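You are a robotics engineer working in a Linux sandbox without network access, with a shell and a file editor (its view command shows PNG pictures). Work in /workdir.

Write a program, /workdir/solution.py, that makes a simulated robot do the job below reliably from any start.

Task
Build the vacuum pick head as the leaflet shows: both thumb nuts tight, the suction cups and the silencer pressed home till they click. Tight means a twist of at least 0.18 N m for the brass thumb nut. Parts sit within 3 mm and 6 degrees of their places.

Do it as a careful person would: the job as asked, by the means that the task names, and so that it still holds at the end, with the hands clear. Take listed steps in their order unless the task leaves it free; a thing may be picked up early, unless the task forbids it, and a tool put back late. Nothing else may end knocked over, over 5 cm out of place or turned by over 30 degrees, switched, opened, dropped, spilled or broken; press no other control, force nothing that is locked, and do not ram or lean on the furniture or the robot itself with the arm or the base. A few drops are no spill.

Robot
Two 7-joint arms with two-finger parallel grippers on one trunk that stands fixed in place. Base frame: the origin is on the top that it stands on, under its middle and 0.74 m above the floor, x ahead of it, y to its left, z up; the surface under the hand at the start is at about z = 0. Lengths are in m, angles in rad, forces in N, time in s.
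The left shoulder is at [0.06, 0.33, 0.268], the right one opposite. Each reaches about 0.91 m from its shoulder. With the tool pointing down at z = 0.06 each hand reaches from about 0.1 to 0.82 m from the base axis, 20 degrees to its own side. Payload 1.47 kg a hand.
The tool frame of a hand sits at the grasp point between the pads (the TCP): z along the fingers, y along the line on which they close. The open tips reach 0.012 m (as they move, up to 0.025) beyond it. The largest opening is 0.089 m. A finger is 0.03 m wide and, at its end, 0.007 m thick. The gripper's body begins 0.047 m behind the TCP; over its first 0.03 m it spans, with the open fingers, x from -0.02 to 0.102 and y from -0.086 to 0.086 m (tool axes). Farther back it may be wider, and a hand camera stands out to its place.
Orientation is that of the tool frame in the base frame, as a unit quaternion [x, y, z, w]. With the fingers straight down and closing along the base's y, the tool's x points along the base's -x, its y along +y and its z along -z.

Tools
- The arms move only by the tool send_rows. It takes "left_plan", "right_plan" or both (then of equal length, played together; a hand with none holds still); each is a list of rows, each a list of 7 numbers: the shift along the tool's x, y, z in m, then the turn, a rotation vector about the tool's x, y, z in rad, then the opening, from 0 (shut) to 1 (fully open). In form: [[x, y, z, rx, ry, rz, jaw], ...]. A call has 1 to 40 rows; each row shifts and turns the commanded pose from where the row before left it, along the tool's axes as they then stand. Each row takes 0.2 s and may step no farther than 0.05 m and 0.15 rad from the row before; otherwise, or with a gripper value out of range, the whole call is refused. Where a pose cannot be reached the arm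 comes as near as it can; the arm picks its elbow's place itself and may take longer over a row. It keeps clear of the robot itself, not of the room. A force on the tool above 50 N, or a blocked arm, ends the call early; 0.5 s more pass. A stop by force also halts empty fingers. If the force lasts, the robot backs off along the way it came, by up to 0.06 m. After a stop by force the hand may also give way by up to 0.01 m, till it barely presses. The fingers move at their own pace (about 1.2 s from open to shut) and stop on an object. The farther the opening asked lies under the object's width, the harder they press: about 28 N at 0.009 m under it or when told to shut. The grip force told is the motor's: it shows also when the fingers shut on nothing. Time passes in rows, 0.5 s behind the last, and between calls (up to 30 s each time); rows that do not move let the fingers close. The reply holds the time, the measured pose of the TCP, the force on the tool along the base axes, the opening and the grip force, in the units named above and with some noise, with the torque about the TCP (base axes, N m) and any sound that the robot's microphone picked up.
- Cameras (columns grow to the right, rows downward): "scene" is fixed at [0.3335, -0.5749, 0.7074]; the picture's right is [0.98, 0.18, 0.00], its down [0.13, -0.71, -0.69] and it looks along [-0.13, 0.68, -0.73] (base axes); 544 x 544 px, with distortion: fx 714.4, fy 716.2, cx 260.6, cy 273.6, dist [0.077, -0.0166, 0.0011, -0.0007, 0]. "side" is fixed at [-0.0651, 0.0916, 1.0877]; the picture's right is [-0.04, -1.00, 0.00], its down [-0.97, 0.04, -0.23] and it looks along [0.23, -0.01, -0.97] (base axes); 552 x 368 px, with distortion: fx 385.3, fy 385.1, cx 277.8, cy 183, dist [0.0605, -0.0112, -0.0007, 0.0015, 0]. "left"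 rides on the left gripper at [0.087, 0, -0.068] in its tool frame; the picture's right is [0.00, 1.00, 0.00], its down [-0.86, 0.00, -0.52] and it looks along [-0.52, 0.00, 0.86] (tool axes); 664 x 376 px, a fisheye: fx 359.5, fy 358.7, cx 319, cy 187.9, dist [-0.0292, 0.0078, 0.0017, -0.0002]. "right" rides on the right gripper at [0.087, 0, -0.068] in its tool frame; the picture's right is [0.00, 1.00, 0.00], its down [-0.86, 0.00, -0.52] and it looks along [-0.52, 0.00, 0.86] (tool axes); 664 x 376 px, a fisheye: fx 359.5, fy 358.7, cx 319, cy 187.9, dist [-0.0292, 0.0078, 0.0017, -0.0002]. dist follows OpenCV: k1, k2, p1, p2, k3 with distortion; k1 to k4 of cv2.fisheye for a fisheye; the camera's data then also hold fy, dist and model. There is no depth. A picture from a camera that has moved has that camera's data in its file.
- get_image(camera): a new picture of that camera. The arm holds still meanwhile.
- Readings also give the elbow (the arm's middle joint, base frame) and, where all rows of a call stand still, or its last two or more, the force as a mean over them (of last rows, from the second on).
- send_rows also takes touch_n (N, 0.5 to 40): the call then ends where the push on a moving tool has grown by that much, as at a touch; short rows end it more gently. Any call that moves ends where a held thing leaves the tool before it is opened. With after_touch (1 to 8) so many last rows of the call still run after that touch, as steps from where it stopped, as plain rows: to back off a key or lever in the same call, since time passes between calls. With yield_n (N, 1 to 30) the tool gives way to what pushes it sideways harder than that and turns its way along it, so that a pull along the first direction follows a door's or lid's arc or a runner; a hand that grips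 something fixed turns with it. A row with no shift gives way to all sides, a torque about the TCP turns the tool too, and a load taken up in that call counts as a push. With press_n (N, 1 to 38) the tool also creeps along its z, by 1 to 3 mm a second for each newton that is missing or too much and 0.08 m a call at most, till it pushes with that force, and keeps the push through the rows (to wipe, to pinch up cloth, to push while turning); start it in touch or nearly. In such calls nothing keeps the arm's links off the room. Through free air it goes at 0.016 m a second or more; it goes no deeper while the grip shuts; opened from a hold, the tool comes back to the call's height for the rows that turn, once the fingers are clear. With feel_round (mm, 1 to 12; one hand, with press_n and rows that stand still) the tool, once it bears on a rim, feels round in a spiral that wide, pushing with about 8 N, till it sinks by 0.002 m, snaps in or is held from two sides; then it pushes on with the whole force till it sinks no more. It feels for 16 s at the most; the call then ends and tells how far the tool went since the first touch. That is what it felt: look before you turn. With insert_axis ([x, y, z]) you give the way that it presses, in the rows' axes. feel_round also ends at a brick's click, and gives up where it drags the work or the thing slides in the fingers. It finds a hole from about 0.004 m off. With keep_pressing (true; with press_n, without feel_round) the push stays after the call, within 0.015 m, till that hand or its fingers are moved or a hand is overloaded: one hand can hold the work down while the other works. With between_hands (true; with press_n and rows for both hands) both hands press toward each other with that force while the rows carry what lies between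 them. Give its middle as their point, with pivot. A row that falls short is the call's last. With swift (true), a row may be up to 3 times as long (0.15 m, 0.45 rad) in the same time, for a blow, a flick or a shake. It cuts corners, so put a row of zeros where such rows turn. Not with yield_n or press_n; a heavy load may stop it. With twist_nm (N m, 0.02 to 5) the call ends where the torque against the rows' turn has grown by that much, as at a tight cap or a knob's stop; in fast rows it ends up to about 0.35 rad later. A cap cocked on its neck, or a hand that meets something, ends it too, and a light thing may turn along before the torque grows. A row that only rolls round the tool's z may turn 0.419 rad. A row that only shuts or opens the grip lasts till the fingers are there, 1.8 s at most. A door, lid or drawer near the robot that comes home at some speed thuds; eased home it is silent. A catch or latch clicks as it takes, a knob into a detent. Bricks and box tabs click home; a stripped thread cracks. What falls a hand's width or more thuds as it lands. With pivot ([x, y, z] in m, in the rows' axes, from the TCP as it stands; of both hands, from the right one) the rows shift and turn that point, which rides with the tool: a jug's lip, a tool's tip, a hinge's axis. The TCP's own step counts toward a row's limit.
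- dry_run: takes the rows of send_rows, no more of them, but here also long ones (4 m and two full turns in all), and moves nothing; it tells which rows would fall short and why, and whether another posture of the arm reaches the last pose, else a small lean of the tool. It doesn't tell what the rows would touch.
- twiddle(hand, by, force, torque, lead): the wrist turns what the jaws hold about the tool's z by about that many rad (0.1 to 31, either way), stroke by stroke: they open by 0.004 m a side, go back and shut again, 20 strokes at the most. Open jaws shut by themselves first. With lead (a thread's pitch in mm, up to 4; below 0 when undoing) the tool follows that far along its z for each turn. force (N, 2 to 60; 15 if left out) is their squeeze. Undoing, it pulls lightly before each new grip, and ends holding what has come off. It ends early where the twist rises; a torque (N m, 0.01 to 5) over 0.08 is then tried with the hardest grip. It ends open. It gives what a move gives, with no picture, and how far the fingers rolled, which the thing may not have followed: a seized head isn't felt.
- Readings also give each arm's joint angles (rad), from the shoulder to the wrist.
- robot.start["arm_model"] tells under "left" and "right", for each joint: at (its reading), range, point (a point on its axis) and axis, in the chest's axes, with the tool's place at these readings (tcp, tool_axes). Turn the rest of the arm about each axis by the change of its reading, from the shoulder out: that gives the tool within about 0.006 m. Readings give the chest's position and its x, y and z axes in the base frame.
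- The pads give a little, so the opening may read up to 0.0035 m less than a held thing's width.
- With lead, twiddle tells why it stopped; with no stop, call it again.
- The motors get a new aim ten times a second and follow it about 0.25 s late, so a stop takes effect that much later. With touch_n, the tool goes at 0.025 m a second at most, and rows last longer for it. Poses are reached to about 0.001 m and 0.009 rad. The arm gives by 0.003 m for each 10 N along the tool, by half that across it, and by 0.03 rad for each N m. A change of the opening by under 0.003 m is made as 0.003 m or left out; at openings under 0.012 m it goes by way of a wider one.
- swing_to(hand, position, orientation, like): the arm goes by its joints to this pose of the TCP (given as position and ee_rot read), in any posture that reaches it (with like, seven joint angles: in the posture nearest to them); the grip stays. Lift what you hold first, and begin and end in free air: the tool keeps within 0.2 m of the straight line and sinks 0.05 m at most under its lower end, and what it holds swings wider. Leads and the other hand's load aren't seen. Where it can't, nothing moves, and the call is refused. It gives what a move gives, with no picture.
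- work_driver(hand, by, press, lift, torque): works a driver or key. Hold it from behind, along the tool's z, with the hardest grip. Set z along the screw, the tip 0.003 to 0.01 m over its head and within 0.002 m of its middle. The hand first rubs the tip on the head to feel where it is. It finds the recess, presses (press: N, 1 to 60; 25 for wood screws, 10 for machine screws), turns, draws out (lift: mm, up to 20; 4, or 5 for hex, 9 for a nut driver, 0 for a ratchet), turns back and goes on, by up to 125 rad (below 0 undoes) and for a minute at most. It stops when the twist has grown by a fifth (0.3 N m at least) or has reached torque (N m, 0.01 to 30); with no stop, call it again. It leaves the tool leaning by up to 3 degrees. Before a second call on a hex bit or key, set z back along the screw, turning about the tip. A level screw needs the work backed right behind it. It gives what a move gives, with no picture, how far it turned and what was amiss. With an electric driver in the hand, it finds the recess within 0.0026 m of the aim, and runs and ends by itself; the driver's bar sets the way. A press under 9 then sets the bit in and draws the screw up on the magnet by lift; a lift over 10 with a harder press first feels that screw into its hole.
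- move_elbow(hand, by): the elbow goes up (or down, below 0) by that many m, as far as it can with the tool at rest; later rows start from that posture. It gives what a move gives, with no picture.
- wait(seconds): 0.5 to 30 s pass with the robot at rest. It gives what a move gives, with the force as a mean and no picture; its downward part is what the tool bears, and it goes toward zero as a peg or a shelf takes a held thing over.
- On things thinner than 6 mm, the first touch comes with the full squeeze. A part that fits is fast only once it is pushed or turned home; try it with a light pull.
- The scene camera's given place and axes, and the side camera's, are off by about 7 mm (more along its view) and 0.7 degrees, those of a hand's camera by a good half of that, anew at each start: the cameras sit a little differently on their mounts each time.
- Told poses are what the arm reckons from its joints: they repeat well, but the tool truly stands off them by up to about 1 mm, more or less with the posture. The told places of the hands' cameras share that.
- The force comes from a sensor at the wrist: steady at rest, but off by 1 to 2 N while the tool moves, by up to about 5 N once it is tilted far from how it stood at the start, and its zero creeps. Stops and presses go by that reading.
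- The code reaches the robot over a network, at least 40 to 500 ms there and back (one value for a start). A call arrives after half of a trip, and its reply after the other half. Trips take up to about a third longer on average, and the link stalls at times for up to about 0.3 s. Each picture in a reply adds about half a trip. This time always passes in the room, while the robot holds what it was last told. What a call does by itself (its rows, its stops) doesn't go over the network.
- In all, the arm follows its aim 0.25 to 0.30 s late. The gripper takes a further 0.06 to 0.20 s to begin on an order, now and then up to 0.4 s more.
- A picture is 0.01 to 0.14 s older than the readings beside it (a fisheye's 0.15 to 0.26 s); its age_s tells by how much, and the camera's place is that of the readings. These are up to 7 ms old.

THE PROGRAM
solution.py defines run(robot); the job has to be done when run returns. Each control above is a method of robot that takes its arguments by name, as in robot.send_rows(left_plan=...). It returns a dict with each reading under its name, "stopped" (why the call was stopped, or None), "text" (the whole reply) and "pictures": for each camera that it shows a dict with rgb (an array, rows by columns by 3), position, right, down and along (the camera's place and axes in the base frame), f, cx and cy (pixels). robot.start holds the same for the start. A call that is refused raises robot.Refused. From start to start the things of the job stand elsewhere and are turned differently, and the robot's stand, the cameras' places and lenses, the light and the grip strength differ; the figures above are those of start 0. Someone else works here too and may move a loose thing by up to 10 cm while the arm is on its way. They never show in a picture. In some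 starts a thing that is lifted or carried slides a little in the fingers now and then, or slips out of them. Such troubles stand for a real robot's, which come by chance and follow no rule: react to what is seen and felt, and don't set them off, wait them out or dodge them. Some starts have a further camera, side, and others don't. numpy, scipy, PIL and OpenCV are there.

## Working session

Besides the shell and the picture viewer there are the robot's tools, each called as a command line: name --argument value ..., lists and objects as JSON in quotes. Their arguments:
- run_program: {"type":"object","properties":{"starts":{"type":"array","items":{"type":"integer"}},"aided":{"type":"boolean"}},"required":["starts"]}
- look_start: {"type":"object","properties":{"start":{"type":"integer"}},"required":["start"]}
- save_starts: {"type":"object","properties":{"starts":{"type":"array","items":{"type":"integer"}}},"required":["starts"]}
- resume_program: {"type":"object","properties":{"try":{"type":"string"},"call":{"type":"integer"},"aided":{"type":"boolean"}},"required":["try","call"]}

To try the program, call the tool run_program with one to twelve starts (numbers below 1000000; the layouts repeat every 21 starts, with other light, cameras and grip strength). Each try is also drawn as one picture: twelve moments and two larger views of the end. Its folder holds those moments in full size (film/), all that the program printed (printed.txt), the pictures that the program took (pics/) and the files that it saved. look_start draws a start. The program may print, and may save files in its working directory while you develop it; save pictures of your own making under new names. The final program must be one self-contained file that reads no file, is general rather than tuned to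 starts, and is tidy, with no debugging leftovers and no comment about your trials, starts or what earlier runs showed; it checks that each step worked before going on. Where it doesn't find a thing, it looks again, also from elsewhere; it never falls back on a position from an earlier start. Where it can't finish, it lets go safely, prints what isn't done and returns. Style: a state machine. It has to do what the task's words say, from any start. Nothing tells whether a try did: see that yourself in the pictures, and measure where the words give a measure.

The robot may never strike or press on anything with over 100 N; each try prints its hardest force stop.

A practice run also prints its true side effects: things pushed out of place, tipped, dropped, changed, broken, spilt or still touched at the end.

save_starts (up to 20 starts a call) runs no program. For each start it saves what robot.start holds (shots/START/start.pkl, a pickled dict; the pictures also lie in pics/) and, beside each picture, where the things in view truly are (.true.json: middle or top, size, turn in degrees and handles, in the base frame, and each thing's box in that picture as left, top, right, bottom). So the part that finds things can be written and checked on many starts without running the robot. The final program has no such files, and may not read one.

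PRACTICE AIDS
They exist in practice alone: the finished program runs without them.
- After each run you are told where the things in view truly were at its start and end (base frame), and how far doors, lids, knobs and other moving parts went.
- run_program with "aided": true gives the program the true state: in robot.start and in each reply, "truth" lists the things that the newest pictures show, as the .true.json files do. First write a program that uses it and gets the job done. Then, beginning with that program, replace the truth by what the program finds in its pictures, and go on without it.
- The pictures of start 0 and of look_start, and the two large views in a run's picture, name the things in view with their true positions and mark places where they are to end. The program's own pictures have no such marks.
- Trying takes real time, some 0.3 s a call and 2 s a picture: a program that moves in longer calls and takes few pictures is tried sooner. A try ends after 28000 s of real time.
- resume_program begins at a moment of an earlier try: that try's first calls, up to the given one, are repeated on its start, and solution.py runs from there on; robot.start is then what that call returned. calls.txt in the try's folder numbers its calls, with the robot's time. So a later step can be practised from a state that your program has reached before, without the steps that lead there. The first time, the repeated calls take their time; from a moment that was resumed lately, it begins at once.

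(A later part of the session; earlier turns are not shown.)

```bash
cd /workdir && cat dev/c_sight.py
```

```text
# ------------------------------------------------------------------- sight

MOUNT = np.array([[0, -.8559, -.51716, .08657], [1, 0, 0, 0], [0, -.51716, .8559, -.0683], [0, 0, 0, 1]])
TABLE_GREEN = np.array([0.72, 1.0, 0.84])
CHANNELS = {"pale": (1, 0, 0), "dark": (0, -1, 0), "blue": (-.5, -.5, 1), "gold": (1, -.6, -.4)}
COMPASS = circle(0, 1.0, 0.0, 20)[:, :2]
COARSE = 4  # pixels for each cell of a coarse picture


def table_colour(pictures):
    """The table's colour in one camera: the greenest large part of its pictures."""
    pixels = np.vstack([picture["rgb"][::8, ::8].reshape(-1, 3) for picture in pictures]) + 1.0
    pixels = pixels[pixels[:, 1] > np.percentile(pixels[:, 1], 30)]
    greenness = np.log(pixels) @ [-1, 2, -1]
    return np.median(pixels[greenness > 0.8 * np.percentile(greenness, 85)], axis=0)


class View:
    """A hand camera's picture, balanced on the table's green, with what the robot itself hides."""

    def __init__(self, picture, tool, opening, robot_beads, mount, table):
        self.focal = np.array([picture["f"], picture["fy"]])
        self.centre = np.array([picture["cx"], picture["cy"]])
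        self.bend = np.r_[picture["dist"][3::-1], 1.0]
        self.size = np.array(picture["rgb"].shape[1::-1])
        self.tool, self.opening, self.robot_beads = tool, opening, robot_beads
        self.aim(mount)
        self.balance(cv2.GaussianBlur(picture["rgb"].astype(np.float32), (0, 0), 0.7), table)

    def aim(self, mount):
        self.frame = self.tool @ mount
        self.into, self.eye = inverse(self.frame), self.frame[:3, 3]
        cells = [np.arange((COARSE - 1) / 2, size, COARSE) for size in self.size]
        self.coarse_rays = self.rays(np.stack(np.meshgrid(*cells), -1))
        self.cover = np.full(self.size[::-1], np.inf, np.float32)
        fingers = place_beads(self.tool, finger_beads(self.opening))
        for spheres, in_front in ((self.robot_beads, False), (fingers, True)):
            far = np.linalg.norm(spheres[:, :3] - self.eye, axis=1)
            spots, ahead = self.project(spheres[:, :3]), carry(self.into, spheres[:, :3])[:, 2] / far
            for n in np.argsort(-far):
                if ahead[n] > 0.2:
                    radius = self.focal[0] * spheres[n, 3] / far[n] * (1.3 - 0.25 * ahead[n]) + 3
                    cv2.circle(self.cover, spots[n].round().astype(int), int(radius),
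                               0.0 if in_front else far[n] - 0.3 * spheres[n, 3], -1)

    def balance(self, rgb, table):
        """Scale the colours so that the table has its known green, and sort the pixels by colour."""
        coarse = (cv2.resize(rgb, self.coarse_rays.shape[1::-1], interpolation=cv2.INTER_AREA) + 1) / table
        alike = np.linalg.norm(np.log(coarse / coarse[..., 1:2]), axis=-1) < 0.08
        light = np.median(np.r_[coarse[alike, 1], np.ones(200)])
        self.rgb = rgb * np.float32(TABLE_GREEN / table / light)
        red, green, blue = np.moveaxis(cv2.GaussianBlur(self.rgb, (0, 0), 0.7) + np.float32(0.04), -1, 0)
        warm, cold = np.log(red / green / 0.73), np.log(blue / green / 0.845)
        plain = (warm > 0.13) & (warm < 0.65) & (np.abs(cold - 0.1) < 0.35)
        masks = {"table": (warm < 0.11) & (warm > -0.3) & (np.abs(cold) < 0.1) & (green > 0.3),
                 "blue": (cold - warm > 0.55) & (cold > 0.3),
                 "gold": (cold < -0.3) & (warm > 0.0) & (warm < 0.95),
                 "yellow": (cold < -0.92) & (green > 0.65),
                 "glare": (warm > 0.2) & (warm < 0.65) & (cold < 0.2) & (red > 1.2),
                 "red": warm > 0.95,
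                 "grey": plain,
                 "pale": plain & (red > 0.95),
                 "dark": plain & (green < 0.75)}
        self.masks = {colour: mask.astype(np.uint8) for colour, mask in masks.items()}

    def behind(self, *colours):
        """The same view, but with the pixels of some colours taken to hide whatever is there."""
        view = copy.copy(self)
        for colour in colours:
            view.cover = np.where(cv2.dilate(self.masks[colour], disc(2)), np.float32(0), view.cover)
        return view

    def project(self, points):
        seen = carry(self.into, points)
        aside = np.hypot(seen[..., 0], seen[..., 1]) + 1e-12
        angle = np.minimum(np.arctan2(aside, seen[..., 2]), 1.5)
        scale = angle * np.polyval(self.bend, angle ** 2) / aside
        return seen[..., :2] * scale[..., None] * self.focal + self.centre

    def rays(self, spots):
        plane = (spots - self.centre) / self.focal
        angle = bent = np.linalg.norm(plane, axis=-1, keepdims=True)
        for _ in range(4):
            angle = bent / np.polyval(self.bend, angle ** 2)
        return np.concatenate([unit(plane) * np.sin(angle), np.cos(angle)], -1) @ self.frame[:3, :3].T

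    def on_level(self, rays, z):
        return self.eye + rays * (self.eye[2] - z) / np.maximum(-rays[..., 2:], 0.05)

    @staticmethod
    def sample(image, spots, how=cv2.INTER_NEAREST):
        return cv2.remap(image, spots.astype(np.float32), None, how)

    def shows(self, points, solids):
        """Which points lie in the picture, hidden neither by the robot nor by these bodies."""
        spots, far = self.project(points), np.linalg.norm(points - self.eye, axis=-1)
        inside = np.all((spots > 4) & (spots < self.size - 5), axis=-1)
        return (inside & (self.sample(self.cover, spots[None])[0] > far)
                & (solids.depth(self.eye, unit(points - self.eye)) > far - 0.002))

    def outline(self, kind, frame):
        """Points on a kind's edges as they would show here, with outward directions and channels."""
        out, eye = [], carry(inverse(frame), self.eye)
        for rim in kind.rims:
            if rim.side * unit(eye - rim.points[0])[2] < 0.3 * abs(rim.side):
                continue
            shown = dot(eye - rim.points, rim.outward) > 0
            points = rim.points - np.outer(shown, rim.sink * UP)
            spots, ahead, beside = self.project(carry(frame, np.stack(
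                [points, points + 1e-4 * rim.along, points + 1e-4 * rim.outward])))
            normals = unit(ahead - spots)[:, ::-1] * [1, -1]
            out.append((points, normals * np.sign(dot(normals, beside - spots))[:, None], rim.colour))
        for colour, cloud in kind.knobs:
            out.append((cloud[np.argmax(self.project(carry(frame, cloud)) @ COMPASS.T, 0)], COMPASS, colour))
        return (carry(frame, np.vstack([points for points, _, _ in out])),
                np.vstack([normals for _, normals, _ in out]),
                np.vstack([np.tile(CHANNELS[colour], (len(points), 1)) for points, _, colour in out]))

    def edges(self, spots, normals, channels, reach):
        """How far along each normal its channel falls most steeply, in pixels; nan where it doesn't."""
        steps = np.arange(-reach - 1.5, reach + 1.6, 0.5)
        lines, aside = spots[:, None] + steps[:, None] * normals[:, None], normals[:, None, ::-1] * [1, -1]
        colours = sum(self.sample(self.rgb, lines + side * aside, cv2.INTER_LINEAR) for side in (-1, 0, 1))
        profile = dot(colours, channels[:, None]) / 3
        fall = profile[:, :-4] - profile[:, 4:]
        before, here, after, steps = fall[:, :-2], fall[:, 1:-1], fall[:, 2:], steps[3:-3]
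        worth = (here >= before) * (here > after) * (here > 0.06) * here * np.exp(-(steps / reach) ** 2)
        best = np.arange(len(spots)), np.argmax(worth, axis=1)
        nudge = 0.25 * (before - after)[best] / np.minimum((before - 2 * here + after)[best], -1e-6)
        return np.where(worth[best] > 0, steps[best[1]] + nudge, np.nan)

    def stencil(self, cloud, origin=(0, 0), size=None):
        """The outline of a cloud of points, filled, in the picture or in a window of it."""
        image = np.zeros(self.size[::-1] if size is None else size, np.uint8)
        corners = np.round(8 * (self.project(cloud) - origin)).astype(np.int32)
        return cv2.fillConvexPoly(image, cv2.convexHull(corners), 1, shift=3)


@dataclass
class Fit:
    frame: np.ndarray
    quality: float  # share of the edge points in view that lie on an edge of the picture
    shown: float    # share of the edge points that are in view
    count: float    # and their number


def fit(sights, frame, slack, reaches, others, hinge=None, close=1.2):
    """Move a frame till the members' edges in each (view, members) lie on those of the picture.

    It moves along and about the axes of hinge, about as far as slack says for each of the six.
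    The shares count for the worse of the hinge's x and y, so that a bar's ends weigh as its sides do.
    """
    hinge = frame if hinge is None else hinge
    slack, moved, start = np.asarray(slack, float), np.zeros(6), inverse(hinge) @ frame
    for reach in reaches:
        matches = []
        for view, members in sights:
            for n, (kind, place) in enumerate(members):
                points, normals, channels = view.outline(kind, frame @ place)
                shown = view.shows(points, others + Solids([(k, frame @ p) for k, p in members[n + 1:]]))
                spots = view.project(points)
                goals = dot(spots, normals) + view.edges(spots, normals, channels, reach)
                matches.append((view, carry(start @ inverse(frame), points), normals, goals, shown))
        shown = np.concatenate([match[-1] for match in matches])
        if shown.sum() < 5:
            return Fit(frame, 0.0, 0.0, 0.0)
        for _ in range(3):
            slopes, misses = [], []
            for view, local, normals, goals, _ in matches:
                points = carry(pose(moved[:3], moved[3:]), local)
                reached = dot(view.project(carry(hinge, points + 1e-5 * np.eye(4, 3)[:, None])), normals)
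                pull = (reached[:3] - reached[3]).T / 1e-5
                slopes.append(np.c_[pull, np.cross(points - moved[:3], pull)])
                misses.append(goals - reached[3])
            slopes, misses = np.vstack(slopes), np.nan_to_num(np.concatenate(misses), nan=1e3)
            trust = shown / (1 + (misses / (0.3 * reach)) ** 2) ** 2 / max(0.5 * reach, 1.0) ** 2
            weighted = (slopes * slack).T * trust
            moved += slack * np.linalg.solve(weighted @ (slopes * slack) + np.eye(6),
                                             weighted @ misses - moved / np.maximum(slack, 1e-9))
        frame = hinge @ pose(moved[:3], moved[3:]) @ start
    bearing = unit(slopes[:, :2]) ** 2
    return Fit(frame, np.min((shown & (np.abs(misses) < close)) @ bearing / (shown @ bearing + 0.3)),
               np.min(shown @ bearing / bearing.sum(axis=0)) * len(sights), np.min(shown @ bearing))


def fit_held(view, thing):
    """Fit a part between the pads, which leave it free to slide down and to pitch."""
    sideways = 0.0 if thing.kind.round else 1.0
    slack = (.0015, .0005 * sideways, .004, 0, .04, .005 * sideways)
    hinge = shifted(about(2, np.arctan2(-view.tool[0, 1], view.tool[1, 1])), view.tool[:3, 3])

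    def best_from(shifts, pitches):
        starts = [hinge @ pose((shift, 0, -drop), (0, pitch, 0)) @ inverse(hinge) @ thing.frame
                  for shift in shifts for drop in (0, 0.004) for pitch in pitches]
        return max((fit([(view, thing.features())], start, slack, (10, 6, 3, 2), Solids([]), hinge, close=1.8)
                    for start in starts), key=worth)

    def worth(found):
        return found.quality - 15 * min(distance(found.frame, thing.frame), 0.006)

    found = best_from(BARBS if thing.kind is PLATE else [0], [0])
    if found.quality > 0.75 or thing.kind.round:
        return found
    return max(found, best_from([0], rad([4, -4, 8, -8, 14, -14])), key=worth)


def finger_edges(opening):
    """The edges of the dark fingers that their hand's camera sees against the table."""
    y, z = opening / 2 - 0.0001, tip(opening)
    lines = [((.0157, y + .003, z - .0011), (.0157, y + .0055, z - .0011), 4, UP),
             ((.0157, y + .007, z - .003), (.0157, y + .007, z - .015), 6, (0, 1, 0))]
    if opening > 0.045:
        lines += [((-.011, y, z - .00015), (.009, y, z - .00015), 6, (0, -1, 0)),
                  ((-.01445, y, z - .005), (-.01445, y, z - .025), 6, (0, -1, 0))]
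    rims = [Rim("dark", np.linspace(a, b, count) * flip, unit(np.subtract(b, a)) * flip, flip * outward)
            for a, b, count, outward in lines for flip in np.array([[1, 1, 1], [1, -1, 1]])]
    return Kind("fingers", "dark", [], rims)


def calibrate(views):
    """Where a camera truly sits on its hand, from views of the fingers at several openings."""
    sights = []
    for view in views:
        view = copy.copy(view)
        view.tool = np.eye(4)
        view.aim(MOUNT)
        view.cover[:] = np.inf
        sights.append((view, [(finger_edges(view.opening), np.eye(4))]))
    shifts = np.array(list(itertools.product(range(-2, 3), repeat=3))) * (.004, .004, .007) @ MOUNT[:3, :3].T
    rough = sorted((fit(sights, pose(shift), [.005] * 3 + [0] * 3, (12, 6, 3), Solids([]), MOUNT) for shift in shifts),
                   key=lambda found: found.quality)
    found = max((fit(sights, start.frame, [.005] * 3 + [.01] * 3, (4, 2, 2), Solids([]), MOUNT) for start in rough[-4:]),
                key=lambda found: found.quality)
    if found.quality < 0.5:
        raise Trouble("the fingers do not show where they should")
    return inverse(found.frame) @ MOUNT


# ------------------------------------------------------- finding flat things

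CELL = 0.004
ROLLS = {FILTER: [90], GASKET: [25, -25, 45, -45, 65, -65],  # degrees at which a dropped part may come to rest
         PLATE: [25, -25, 45, -45, 65, -65, 152, -152, 180]}
GRID = np.stack(np.meshgrid(np.arange(-0.36, 0.68, CELL), np.arange(-1.0, 1.0, CELL), indexing="ij"), -1)


def from_above(views, z, solids, colours):
    """For each cell of the grid at a height: the share of the views in which it has each colour."""
    shares, total = np.zeros((len(colours),) + GRID.shape[:2], np.float32), np.zeros(GRID.shape[:2])
    for view in views:
        span = 1.5 * view.eye[2]
        window = tuple(slice(*np.clip((np.array([-span, span]) + at - first) / CELL, 0, 999).astype(int))
                       for at, first in zip(view.eye, GRID[0, 0]))
        points = np.dstack([GRID[window], np.full(total[window].shape, z)])
        spots, far = view.project(points), np.linalg.norm(points - view.eye, axis=-1)
        free = np.isinf(solids.depth(view.eye, view.coarse_rays)).astype(np.uint8)
        weight = view.sample(free, spots / COARSE - 0.4) * (view.sample(view.cover, spots) > far) / far ** 4
        total[window] += weight
        for share, colour in zip(shares, colours):
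            share[window] += weight * view.sample(view.masks[colour], spots)
    return dict(zip(colours, shares / np.float32(total + 1e-9))), total > 0


def likely_places(thing, views, solids):
    """The frames at which a thing's coloured rectangles agree best with the views."""
    members = [(kind, place) for kind, place in thing.members() if kind.face]
< truncated lines 269-374 >
...nalg.norm(view.on_level(ray, level + 0.012) - view.eye) - 0.004)
        for quarters, yaw in ATTITUDES:
            place = about(2, yaw) @ resting(kind, quarters)
            cloud = carry(place, kind.knobs[0][1])
            centre = cloud.mean(axis=0)
            inner = view.stencil(cloud - centre + view.on_level(ray, level + centre[2]),
                                 spot - reach, (2 * reach + 1,) * 2)
            near, wide = cv2.dilate(inner, disc(1)), cv2.dilate(inner, disc(3))
            scores = (cv2.matchTemplate(np.maximum(shown, 0), np.float32(0.5 * inner + near - 0.5 * wide), cv2.TM_CCORR)
                      + cv2.matchTemplate(np.minimum(shown, 0), np.float32(inner), cv2.TM_CCORR))
            _, score, _, (column, row) = cv2.minMaxLoc(scores)
            score *= (1 - quarters * (0.2 if kind is NUT else 0.07)) * (0.96 if support else 1.0)
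            score *= 1 - 0.6 * abs(yellow - (kind is SILENCER))
            foot = view.on_level(view.rays(spot + [column - reach, row - reach]), level + centre[2]) - centre
            thing = Thing(kind, shifted(place, foot))
            if (score > best[quarters][0] and solids.distance(thing.middle) > 0.003
                    and (not support or support.distance(foot) < 0.002)):
                covered = shown[row:row + 2 * reach + 1, column:column + 2 * reach + 1][inner > 0]
                best[quarters] = (score, thing, np.mean(covered > 0), np.mean(covered < 0))
    return best


def round_parts(view, colour, mask, members):
    """The loose round parts that show in a colour's mask, besides the known members."""
    known = cv2.dilate(knob_stencil(view, members, colour), disc(2))
    plain = 1 - cv2.dilate(view.masks["gold"] | view.masks["blue"] | mask, disc(1))
    coloured, found = mask * (1 - known), []
    untried = cv2.morphologyEx(coloured, cv2.MORPH_CLOSE, disc(1))
    for _ in range(14):
        _, thickness, _, spot = cv2.minMaxLoc(cv2.distanceTransform(untried, cv2.DIST_L2, 3))
        if thickness < 2.5:
            break
        cv2.circle(untried, spot, int(2 * thickness), 0, -1)
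        guesses = [guess for kind in ROUND_KINDS[colour]
                   for guess in round_guesses(view, kind, np.array(spot, float), coloured, plain, members)]
        best, worth = None, 0.55 * max(guess[0] for guess in guesses)
        for score, thing, covered, bare in guesses:
            if covered < 0.35 or bare > 0.25 * covered or score < worth:
                continue
            thing.frame = turned_over(view, thing) if looks_reversed(view, thing) else thing.frame
            edges = fit([(view, thing.members())], thing.frame, (.003, .003, 0, 0, 0, .3 * attitude(thing)), (4, 2),
                        Solids(members), stance(thing), close=1.5)
            thing.frame, thing.fresh = edges.frame, True
            thing.seen_from = np.linalg.norm(thing.middle - view.eye) / min(covered + bare + 0.15, 1.0) ** 2
            if edges.quality > 0.3 and score * (1 + edges.quality) / 2 > worth:
                best, worth = thing, score * (1 + edges.quality) / 2
        if best:
            found.append(best)
            members = members + best.placed()
            used = cv2.dilate(knob_stencil(view, best.placed(), colour), disc(2)) > 0
            coloured[used] = untried[used] = 0
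    return found


def turned_over(view, thing):
    """A round part's frame if its ends are the other way about, with the same outline in a view."""
    middle = thing.kind.knobs[0][1][:, 2]
    middle = (middle.min() + middle.max()) / 2
    turned = Thing(thing.kind, thing.frame @ lifted(middle) @ about(0, np.pi) @ lifted(-middle))
    ray = thing.middle - view.eye
    return shifted(turned.frame, ray * (thing.middle[2] - turned.middle[2]) / min(ray[2], -0.02))


def looks_reversed(view, thing):
    """Whether a near view shows a cup's socket, a nut's washer or a silencer's stem at the other end."""
    def mean(image, frame, radius, z):
        spots = view.project(carry(frame, circle(0, radius, z)))
        return view.sample(image, spots[None], cv2.INTER_LINEAR)[0].astype(float).mean(axis=0)

    kind, frames = thing.kind, (thing.frame, turned_over(view, thing))
    facing = unit(view.eye - thing.middle) @ thing.frame[:3, 2]
    if np.linalg.norm(thing.middle - view.eye) > (0.4 if kind is NUT else 0.3):
        return False
    if kind is NUT and attitude(thing) == 1:
        here, there = (mean(view.masks["grey"], frame, .007, .002) for frame in frames)
        return there > here + 0.1
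    if kind is SILENCER or abs(facing) < 0.4:
        here, there = (mean(view.masks["table"], frame, .002, .005) for frame in frames)
        return kind is SILENCER and attitude(thing) == 1 and here > there + 0.3
    foot_first = frames[int(facing > 0)]
    if not view.shows(carry(foot_first, circle(0, .005, 0)), Solids([])).all():
        return False
    if kind is CUP:
        shade = mean(view.rgb, foot_first, .001, 0)[2] / mean(view.rgb, foot_first, .005, 0)[2]
        return shade < 0.7 if facing > 0 else shade > 0.9
    washer, wheel = (np.log(mean(view.rgb, foot_first, *ring) + 0.05) @ (1, 0, -1) for ring in ((.006, 0), (.011, .005)))
    return washer < 0.4 * wheel if facing > 0 else washer > 0.7 * wheel


# ------------------------------------------------------------ what is known

FEET = Solids([(FOOT, flat(*base_of(hand))) for hand in HANDS])


class World:
    """Where the table and the things on it were last seen."""

    def __init__(self, views):
        self.things, self.lost_at = [], {}
        shares, _ = from_above(views, 0.0, Solids([]), ["table"])
        green = ndimage.binary_opening(shares["table"] > 0.6, iterations=3)
        labels, _ = ndimage.label(green)
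        sizes = np.bincount(labels[green])
        self.edges = ConvexHull(GRID[green & (sizes[labels] > 0.15 * sizes.max())]).equations
        self.missing = [Thing(kind, np.eye(4)) for kind in FLAT_KINDS]
        for thing in list(self.missing):
            self.search(thing, views, Solids.of(self.things))
        for view in views:
            self.note_round_parts(view, [])

    def of_kind(self, *kinds):
        return [thing for thing in self.things if thing.kind in kinds]

    def without(self, *things):
        return [thing for thing in self.things if thing not in things]

    def loose(self, *besides):
        """The parts other than the manifold."""
        return [thing for thing in self.without(*besides) if thing.kind in PARTS[1:]]

    def inland(self, points):
        """How far points lie inside the table's edges."""
        return -np.max(points[..., :2] @ self.edges[:, :2].T + self.edges[:, 2], axis=-1)

    def lose(self, thing):
        """Note that a thing is not where its frame says."""
        self.things, self.lost_at[thing.kind] = self.without(thing), thing.middle * [1, 1, 0]
        if not thing.kind.round:
            self.missing.append(thing)

    def note(self, thing, frame, distance):
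        thing.frame, thing.seen_from, thing.fresh = frame, distance, True
        self.things = self.without(thing) + [thing]
        self.missing = [other for other in self.missing if other is not thing]

    def look(self, view, held, seat=None):
        """Bring all this up to date with a view; held is a list of what the hand carries.

        The part on the seat that is being worked on is measured too: a flat one by itself,
        before it can mislead the manifold's fit, and a round one by that fit.
        """
        for thing in self.things:
            thing.fresh = False
        if seat and not seat.kind.round:
            self.check_seat(view, seat)
        for thing in self.of_kind(*FLAT_KINDS):
            self.track(thing, view, Solids.of(self.without(thing) + held))
        for thing in list(self.missing):
            self.search(thing, [view], Solids.of(self.things + held))
        if seat and seat.kind.round:
            self.check_seat(view, seat)
        self.note_round_parts(view, held)

    def track(self, thing, view, others):
        """Fit a flat thing where it was; if it has been moved, look for it all over the view."""
        spheres = place_beads(thing.frame, thing.beads())
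        skin = spheres[:, :3] + spheres[:, 3:] * UP
        skin, far = skin[view.shows(skin, others)], np.linalg.norm(thing.middle - view.eye)
        if len(skin) < 0.08 * len(spheres) or far > 0.5:
            return
        found = fit_flat(thing, thing.frame, [view], others, (10, 6, 3, 2))
        if found.quality < 0.7 and far < 0.3:
            found = max([found] + [fit_flat(thing, thing.frame @ flat(*step), [view], others, (7, 3, 2))
                                   for step in 0.006 * COMPASS[::3]], key=lambda found: found.quality)
        if found.quality > 0.6 and found.count > 4:
            if far < max(0.3, thing.seen_from) or distance(found.frame, thing.frame) > 0.012 * far:
                self.note(thing, found.frame, far)
            return
        if len(skin) >= 0.25 * len(spheres):
            if view.sample(view.masks["table"], view.project(skin)[None]).mean() > 0.6:
                self.lose(thing)
                return
            if far < 0.3:
                self.search(thing, [view], others)
        unmoved = distance(found.frame, thing.frame) < 0.003 and found.quality > 0.35 and found.count > 8
        if thing.kind is MANIFOLD and unmoved and far < 0.3 and not thing.fresh:
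            self.note(thing, found.frame, far)

    def search(self, thing, views, others):
        """Look for a flat thing all over some views, lying or else leaning, and note it if it is there."""
        def possible(found):
            spheres = place_beads(found.frame, thing.beads())
            buried = (others + FEET).distance(spheres[:, :3], 0.06) < spheres[:, 3] - 0.003
            return found.shown > 0.2 and self.inland(found.frame[:3, 3]) > -0.2 and buried.mean() < 0.3

        def best_from(frames, groups):
            fits = (fit_flat(thing, frame, group, others, (12, 8, 4, 3)) for frame in frames for group in groups)
            return max(filter(possible, fits), key=lambda found: found.quality, default=Fit(thing.frame, 0.0, 0.0, 0.0))

        places = likely_places(thing, views, others)
        best = best_from(places, [views])
        if best.quality <= 0.55 and thing.kind is not EASEL and len(views) > 1:  # far views may disagree a little
            best = best_from(places[:1], [[view] for view in views])
        if best.quality < 0.7 and thing.kind in ROLLS and len(views) == 1:
            leans = [leaning(thing.kind, frame, rad(roll), views[0]) for frame in places[:2] for roll in ROLLS[thing.kind]]
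            other = best_from(leans, [views])
            best = other if other.quality > best.quality + 0.05 else best
        if best.quality > 0.55:
            self.note(thing, best.frame, 2 * min(np.linalg.norm(best.frame[:3, 3] - view.eye) for view in views))

    def note_round_parts(self, view, held):
        """Keep the round parts that are hidden here or known better, and find all others anew."""
        solids = Solids.of([thing for thing in self.things if not thing.kind.round] + held)
        ground, depth = view.on_level(view.coarse_rays, 0.012), solids.depth(view.eye, view.coarse_rays)
        far = np.linalg.norm(ground - view.eye, axis=-1)
        area, open_table = (cv2.resize(np.uint8(cells), view.size, interpolation=cv2.INTER_NEAREST) for cells in (
            (self.inland(ground) > -0.015) & (far < 0.7) & (depth > 0.7 * far),
            ndimage.binary_erosion(np.isinf(depth), iterations=2, border_value=1)))
        glare = view.masks["glare"] * open_table * np.isinf(view.cover)
        masks = {"gold": filled(view.masks["gold"] | glare, 1 - view.masks["table"]), "blue": view.masks["blue"]}
        doubtful = []
        for thing in self.of_kind(NUT, SILENCER, CUP):
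            far = np.linalg.norm(thing.middle - view.eye)
            skin = carry(thing.frame, thing.kind.knobs[0][1])
            if far < 0.65 and view.shows(skin + 0.012 * unit(view.eye - skin), solids).mean() > 0.8:
                inside = knob_stencil(view, thing.placed(), thing.kind.colour) > 0
                if masks[thing.kind.colour][inside].mean() < 0.3 or view.masks["table"][inside].mean() > 0.3:
                    self.lose(thing)
                elif far < max(1.2 * thing.seen_from, 0.3):
                    self.things.remove(thing)
                    doubtful.append(thing)
        for colour, mask in masks.items():
            members = [member for thing in self.things + held for member in thing.placed()]
            sight = view.behind("blue") if colour == "gold" else view
            found = round_parts(sight, colour, mask * area, members)
            for old in (thing for thing in doubtful if thing.kind.colour == colour):
                rivals = [new for new in found if new.fresh and np.linalg.norm(old.middle - new.middle) < 0.025]
                if all(new.seen_from > max(1.2 * old.seen_from, 0.3) for new in rivals):
                    found = [new for new in found if new not in rivals] + [old]
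                for new in rivals:
                    if new.kind is old.kind and np.linalg.norm(old.middle - new.middle) < 0.009 \
                            and new.frame[:3, 2] @ old.frame[:3, 2] < -0.7:
                        new.frame = turned_over(view, new)
            for thing in found:
                if thing.fresh and looks_reversed(sight, thing):
                    thing.frame = turned_over(view, thing)
            self.things += found

    def check_seat(self, view, seat):
        """Measure how the part on a seat stands, or strike it off if it is not there."""
        manifold = next((thing for thing in self.things if seat in thing.fitted), None)
        if not manifold or np.linalg.norm(carry(manifold.frame, seat.place[:3, 3]) - view.eye) > 0.25:
            return
        kind, before = seat.kind, manifold.fitted.pop(seat)
        places, slack = [before, seat.place], (.001, .001, .005, 0, 0, 0)
        if not kind.round:
            places += [lifted(rise) @ seat.place @ about(1, side * rise / 0.097)
                       for rise in (0.005, 0.011) for side in (1, -1)]
            slack = (.004, .004, .005, 0, .03, .02)
        found = max((fit([(view, [(kind, np.eye(4))])], manifold.frame @ place, slack, (10, 5, 3, 2),
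                         Solids.of(self.things)) for place in places), key=lambda found: found.quality)
        place = inverse(manifold.frame) @ found.frame
        if found.shown < 0.2 or (kind.round and not manifold.fresh):
            manifold.fitted[seat] = before
        elif found.quality > 0.4 and np.hypot(place[0, 3] - seat.x, place[1, 3]) < (0.003 if kind.round else 0.008):
            manifold.fitted[seat] = lifted(place[2, 3], seat.x) @ about(1, -np.arcsin(place[2, 0]))
        elif not kind.round:
            self.things.append(Thing(kind, found.frame))
```

```bash
cd /workdir && sed -n 265,380p dev/c_sight.py
```

```text
def likely_places(thing, views, solids):
    """The frames at which a thing's coloured rectangles agree best with the views."""
    members = [(kind, place) for kind, place in thing.members() if kind.face]
    face = [(colour, x + place[0, 3], y, half_x, half_y) for kind, place in members
            for colour, x, y, half_x, half_y in kind.face if kind is thing.kind or colour not in (None, "table")]
    colours = sorted({colour for colour, *_ in face if colour})
    level = 0.007 if thing.kind in (GASKET, PLATE) else 0.0
    shares, seen = from_above(views, level + max(kind.top + place[2, 3] for kind, place in members), solids, colours)
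    if not seen.any():
        return []
    window = ndimage.find_objects(seen.astype(int))[0]
    layers = {colour: (share - shares[thing.kind.colour if colour == "table" else "table"])[window]
              for colour, share in shares.items()}
    for colour in {"blue", "gold"} & set(colours):
        layers[colour] = np.minimum(2 * cv2.dilate(shares[colour][window], np.ones((3, 3))), 1)
    span = int(max(np.hypot(abs(x) + half_x, abs(y) + half_y) for _, x, y, half_x, half_y in face) / CELL) + 1
    cells = np.dstack(np.mgrid[-span:span + 1, -span:span + 1]) * CELL
    yaws = rad(np.arange(0, 360 if thing.kind in (MANIFOLD, EASEL) else 180, 5))
    scores = []
    for yaw in yaws:
        local, paint = cells @ about(2, yaw)[:2, :2], np.full(cells.shape[:2], -1)
        for colour, x, y, half_x, half_y in face:
            inside = np.all(np.abs(local - [x, y]) <= [half_x, half_y], axis=-1)
            paint[inside] = colours.index(colour) if colour else -1
        kernels = [(colour, np.float32(paint == n)) for n, colour in enumerate(colours) if n in paint]
        scores.append(sum(cv2.filter2D(layers[colour], -1, kernel / kernel.sum(), borderType=cv2.BORDER_CONSTANT)
                          for colour, kernel in kernels) / len(kernels))
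    best, turn = np.max(scores, axis=0), np.argmax(scores, axis=0)
    out = []
    while len(out) < (14 if thing.kind is EASEL else 4) and best.max() > 0.25:
        cell = np.unravel_index(np.argmax(best), best.shape)
        out.append(flat(*GRID[window][cell], yaws[turn[cell]], level))
        best[np.linalg.norm(GRID[window] - GRID[window][cell], axis=-1) < 0.03] = -1
    return out


def leaning(kind, frame, roll, view):
    """The frame of a flat thing that stands on one long edge, where a view shows it as if it had this frame."""
    tipped = Thing(kind, about(2, yaw_of(frame)) @ rolled(kind, roll))
    ray = unit(carry(frame, (0, 0, kind.top)) - view.eye)
    return shifted(tipped.frame, view.on_level(ray, tipped.middle[2]) - tipped.middle)


def fit_flat(thing, frame, views, others, reaches):
    """Fit a flat thing; one that may lie aslant is laid level if it nearly is."""
    thing, riders = replace(thing, frame=frame), ("blue", "gold") if thing.kind is FILTER else ()
    sights, close = [(view.behind(*riders), thing.features()) for view in views], 1.7 if len(views) == 1 else 2.2
    if thing.kind is EASEL:
        reaches, close = [max(reach, 6) for reach in reaches], 4.0
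    if fallen(thing):
        found = fit(sights, frame, (.01, .01, .01, .25 * (thing.kind is PLATE), .06, .06), reaches, others, close=close)
        barbs = views[0].project(carry(found.frame, np.outer(BARBS, (1, 0, 0))))
        return replace(found, quality=0.0) if View.sample(views[0].masks["gold"], barbs[None]).mean() > 0.5 else found
    if thing.kind in (GASKET, PLATE) or (thing.kind is FILTER and frame[2, 3] > 0.004):
        found = fit(sights, frame, (.01, .01, .008, .25, .06, .06), reaches, others, close=close)
        level = min((0.0, REST.top), key=lambda z: abs(z - found.frame[2, 3]))
        if abs(found.frame[2, 3] - level) > 0.003 or found.frame[2, 2] < np.cos(0.05):
            return found
        frame, reaches = flat(*found.frame[:2, 3], yaw_of(found.frame), level), reaches[-2:]
    elif frame[2, 2] > np.cos(0.05):
        frame = flat(*frame[:2, 3], yaw_of(frame), frame[2, 3] * (frame[2, 3] > 0.004))
    return fit(sights, frame, (.01, .01, .0005, .002, .002, .06), reaches, others, close=close)


# ------------------------------------------------------- finding round parts

ROUND_KINDS = {"gold": (NUT, SILENCER), "blue": (CUP,)}
ATTITUDES = [(0, 0.0)] + [(1, yaw) for yaw in rad(np.arange(0, 180, 20))]


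def knob_stencil(view, members, colour):
    out = np.zeros(view.size[::-1], np.uint8)
    for kind, frame in members:
        for cloud in (cloud for knob_colour, cloud in kind.knobs if knob_colour == colour):
            out |= view.stencil(carry(frame, cloud))
    return out


def disc(radius):
    return cv2.getStructuringElement(cv2.MORPH_ELLIPSE, (2 * radius + 1,) * 2)


def filled(mask, filling):
    """A mask with the bays and holes of its blobs closed, as far as they are of a filling."""
    hulls = np.zeros_like(mask)
    for outline in cv2.findContours(mask, cv2.RETR_EXTERNAL, cv2.CHAIN_APPROX_SIMPLE)[0]:
        hull = cv2.convexHull(outline)
        if cv2.contourArea(outline) > 0.4 * cv2.contourArea(hull):
            cv2.fillConvexPoly(hulls, hull, 1)
    return mask | (hulls & filling)


def round_guesses(view, kind, spot, coloured, plain, members):
    """The standing and the lying part of a kind that best cover the coloured pixels at a spot and spare the plain ones.

    They are on the table or on a member. Each comes as its score, itself and the shares of both that it covers.
    """
    ray, solids = view.rays(spot), Solids(members)
    reach = int(0.026 * view.focal[0] / np.linalg.norm(view.on_level(ray, 0.02) - view.eye)) + 3
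    window = spot + np.dstack(np.meshgrid(*[np.arange(-2 * reach, 2 * reach + 1)] * 2))
    depth = np.minimum(solids.depth(view.eye, view.rays(window)), view.sample(view.cover, window))
    signs = view.sample(coloured, window) - np.float32(view.sample(plain, window))
    yellow = view.sample(view.masks["yellow"], spot + reach * np.linspace(0, 0.2, 5)[:, None, None] * COMPASS).mean()
    supports = [(0.0, None)] + [(frame[2, 3] + kind.top, Solids([(kind, frame)])) for kind, frame in members]
    best = [(0.0, None, 0.0, 1.0)] * 2
    for level, support in supports:
        if support and (level > 0.045 or support.distance(view.on_level(ray, level + 0.01)) > 0.025):
            continue
        shown = signs * (depth > np.linalg.norm(view.on_level(ray, level + 0.012) - view.eye) - 0.004)
        for quarters, yaw in ATTITUDES:
            place = about(2, yaw) @ resting(kind, quarters)
            cloud = carry(place, kind.knobs[0][1])
            centre = cloud.mean(axis=0)
            inner = view.stencil(cloud - centre + view.on_level(ray, level + centre[2]),
                                 spot - reach, (2 * reach + 1,) * 2)
```

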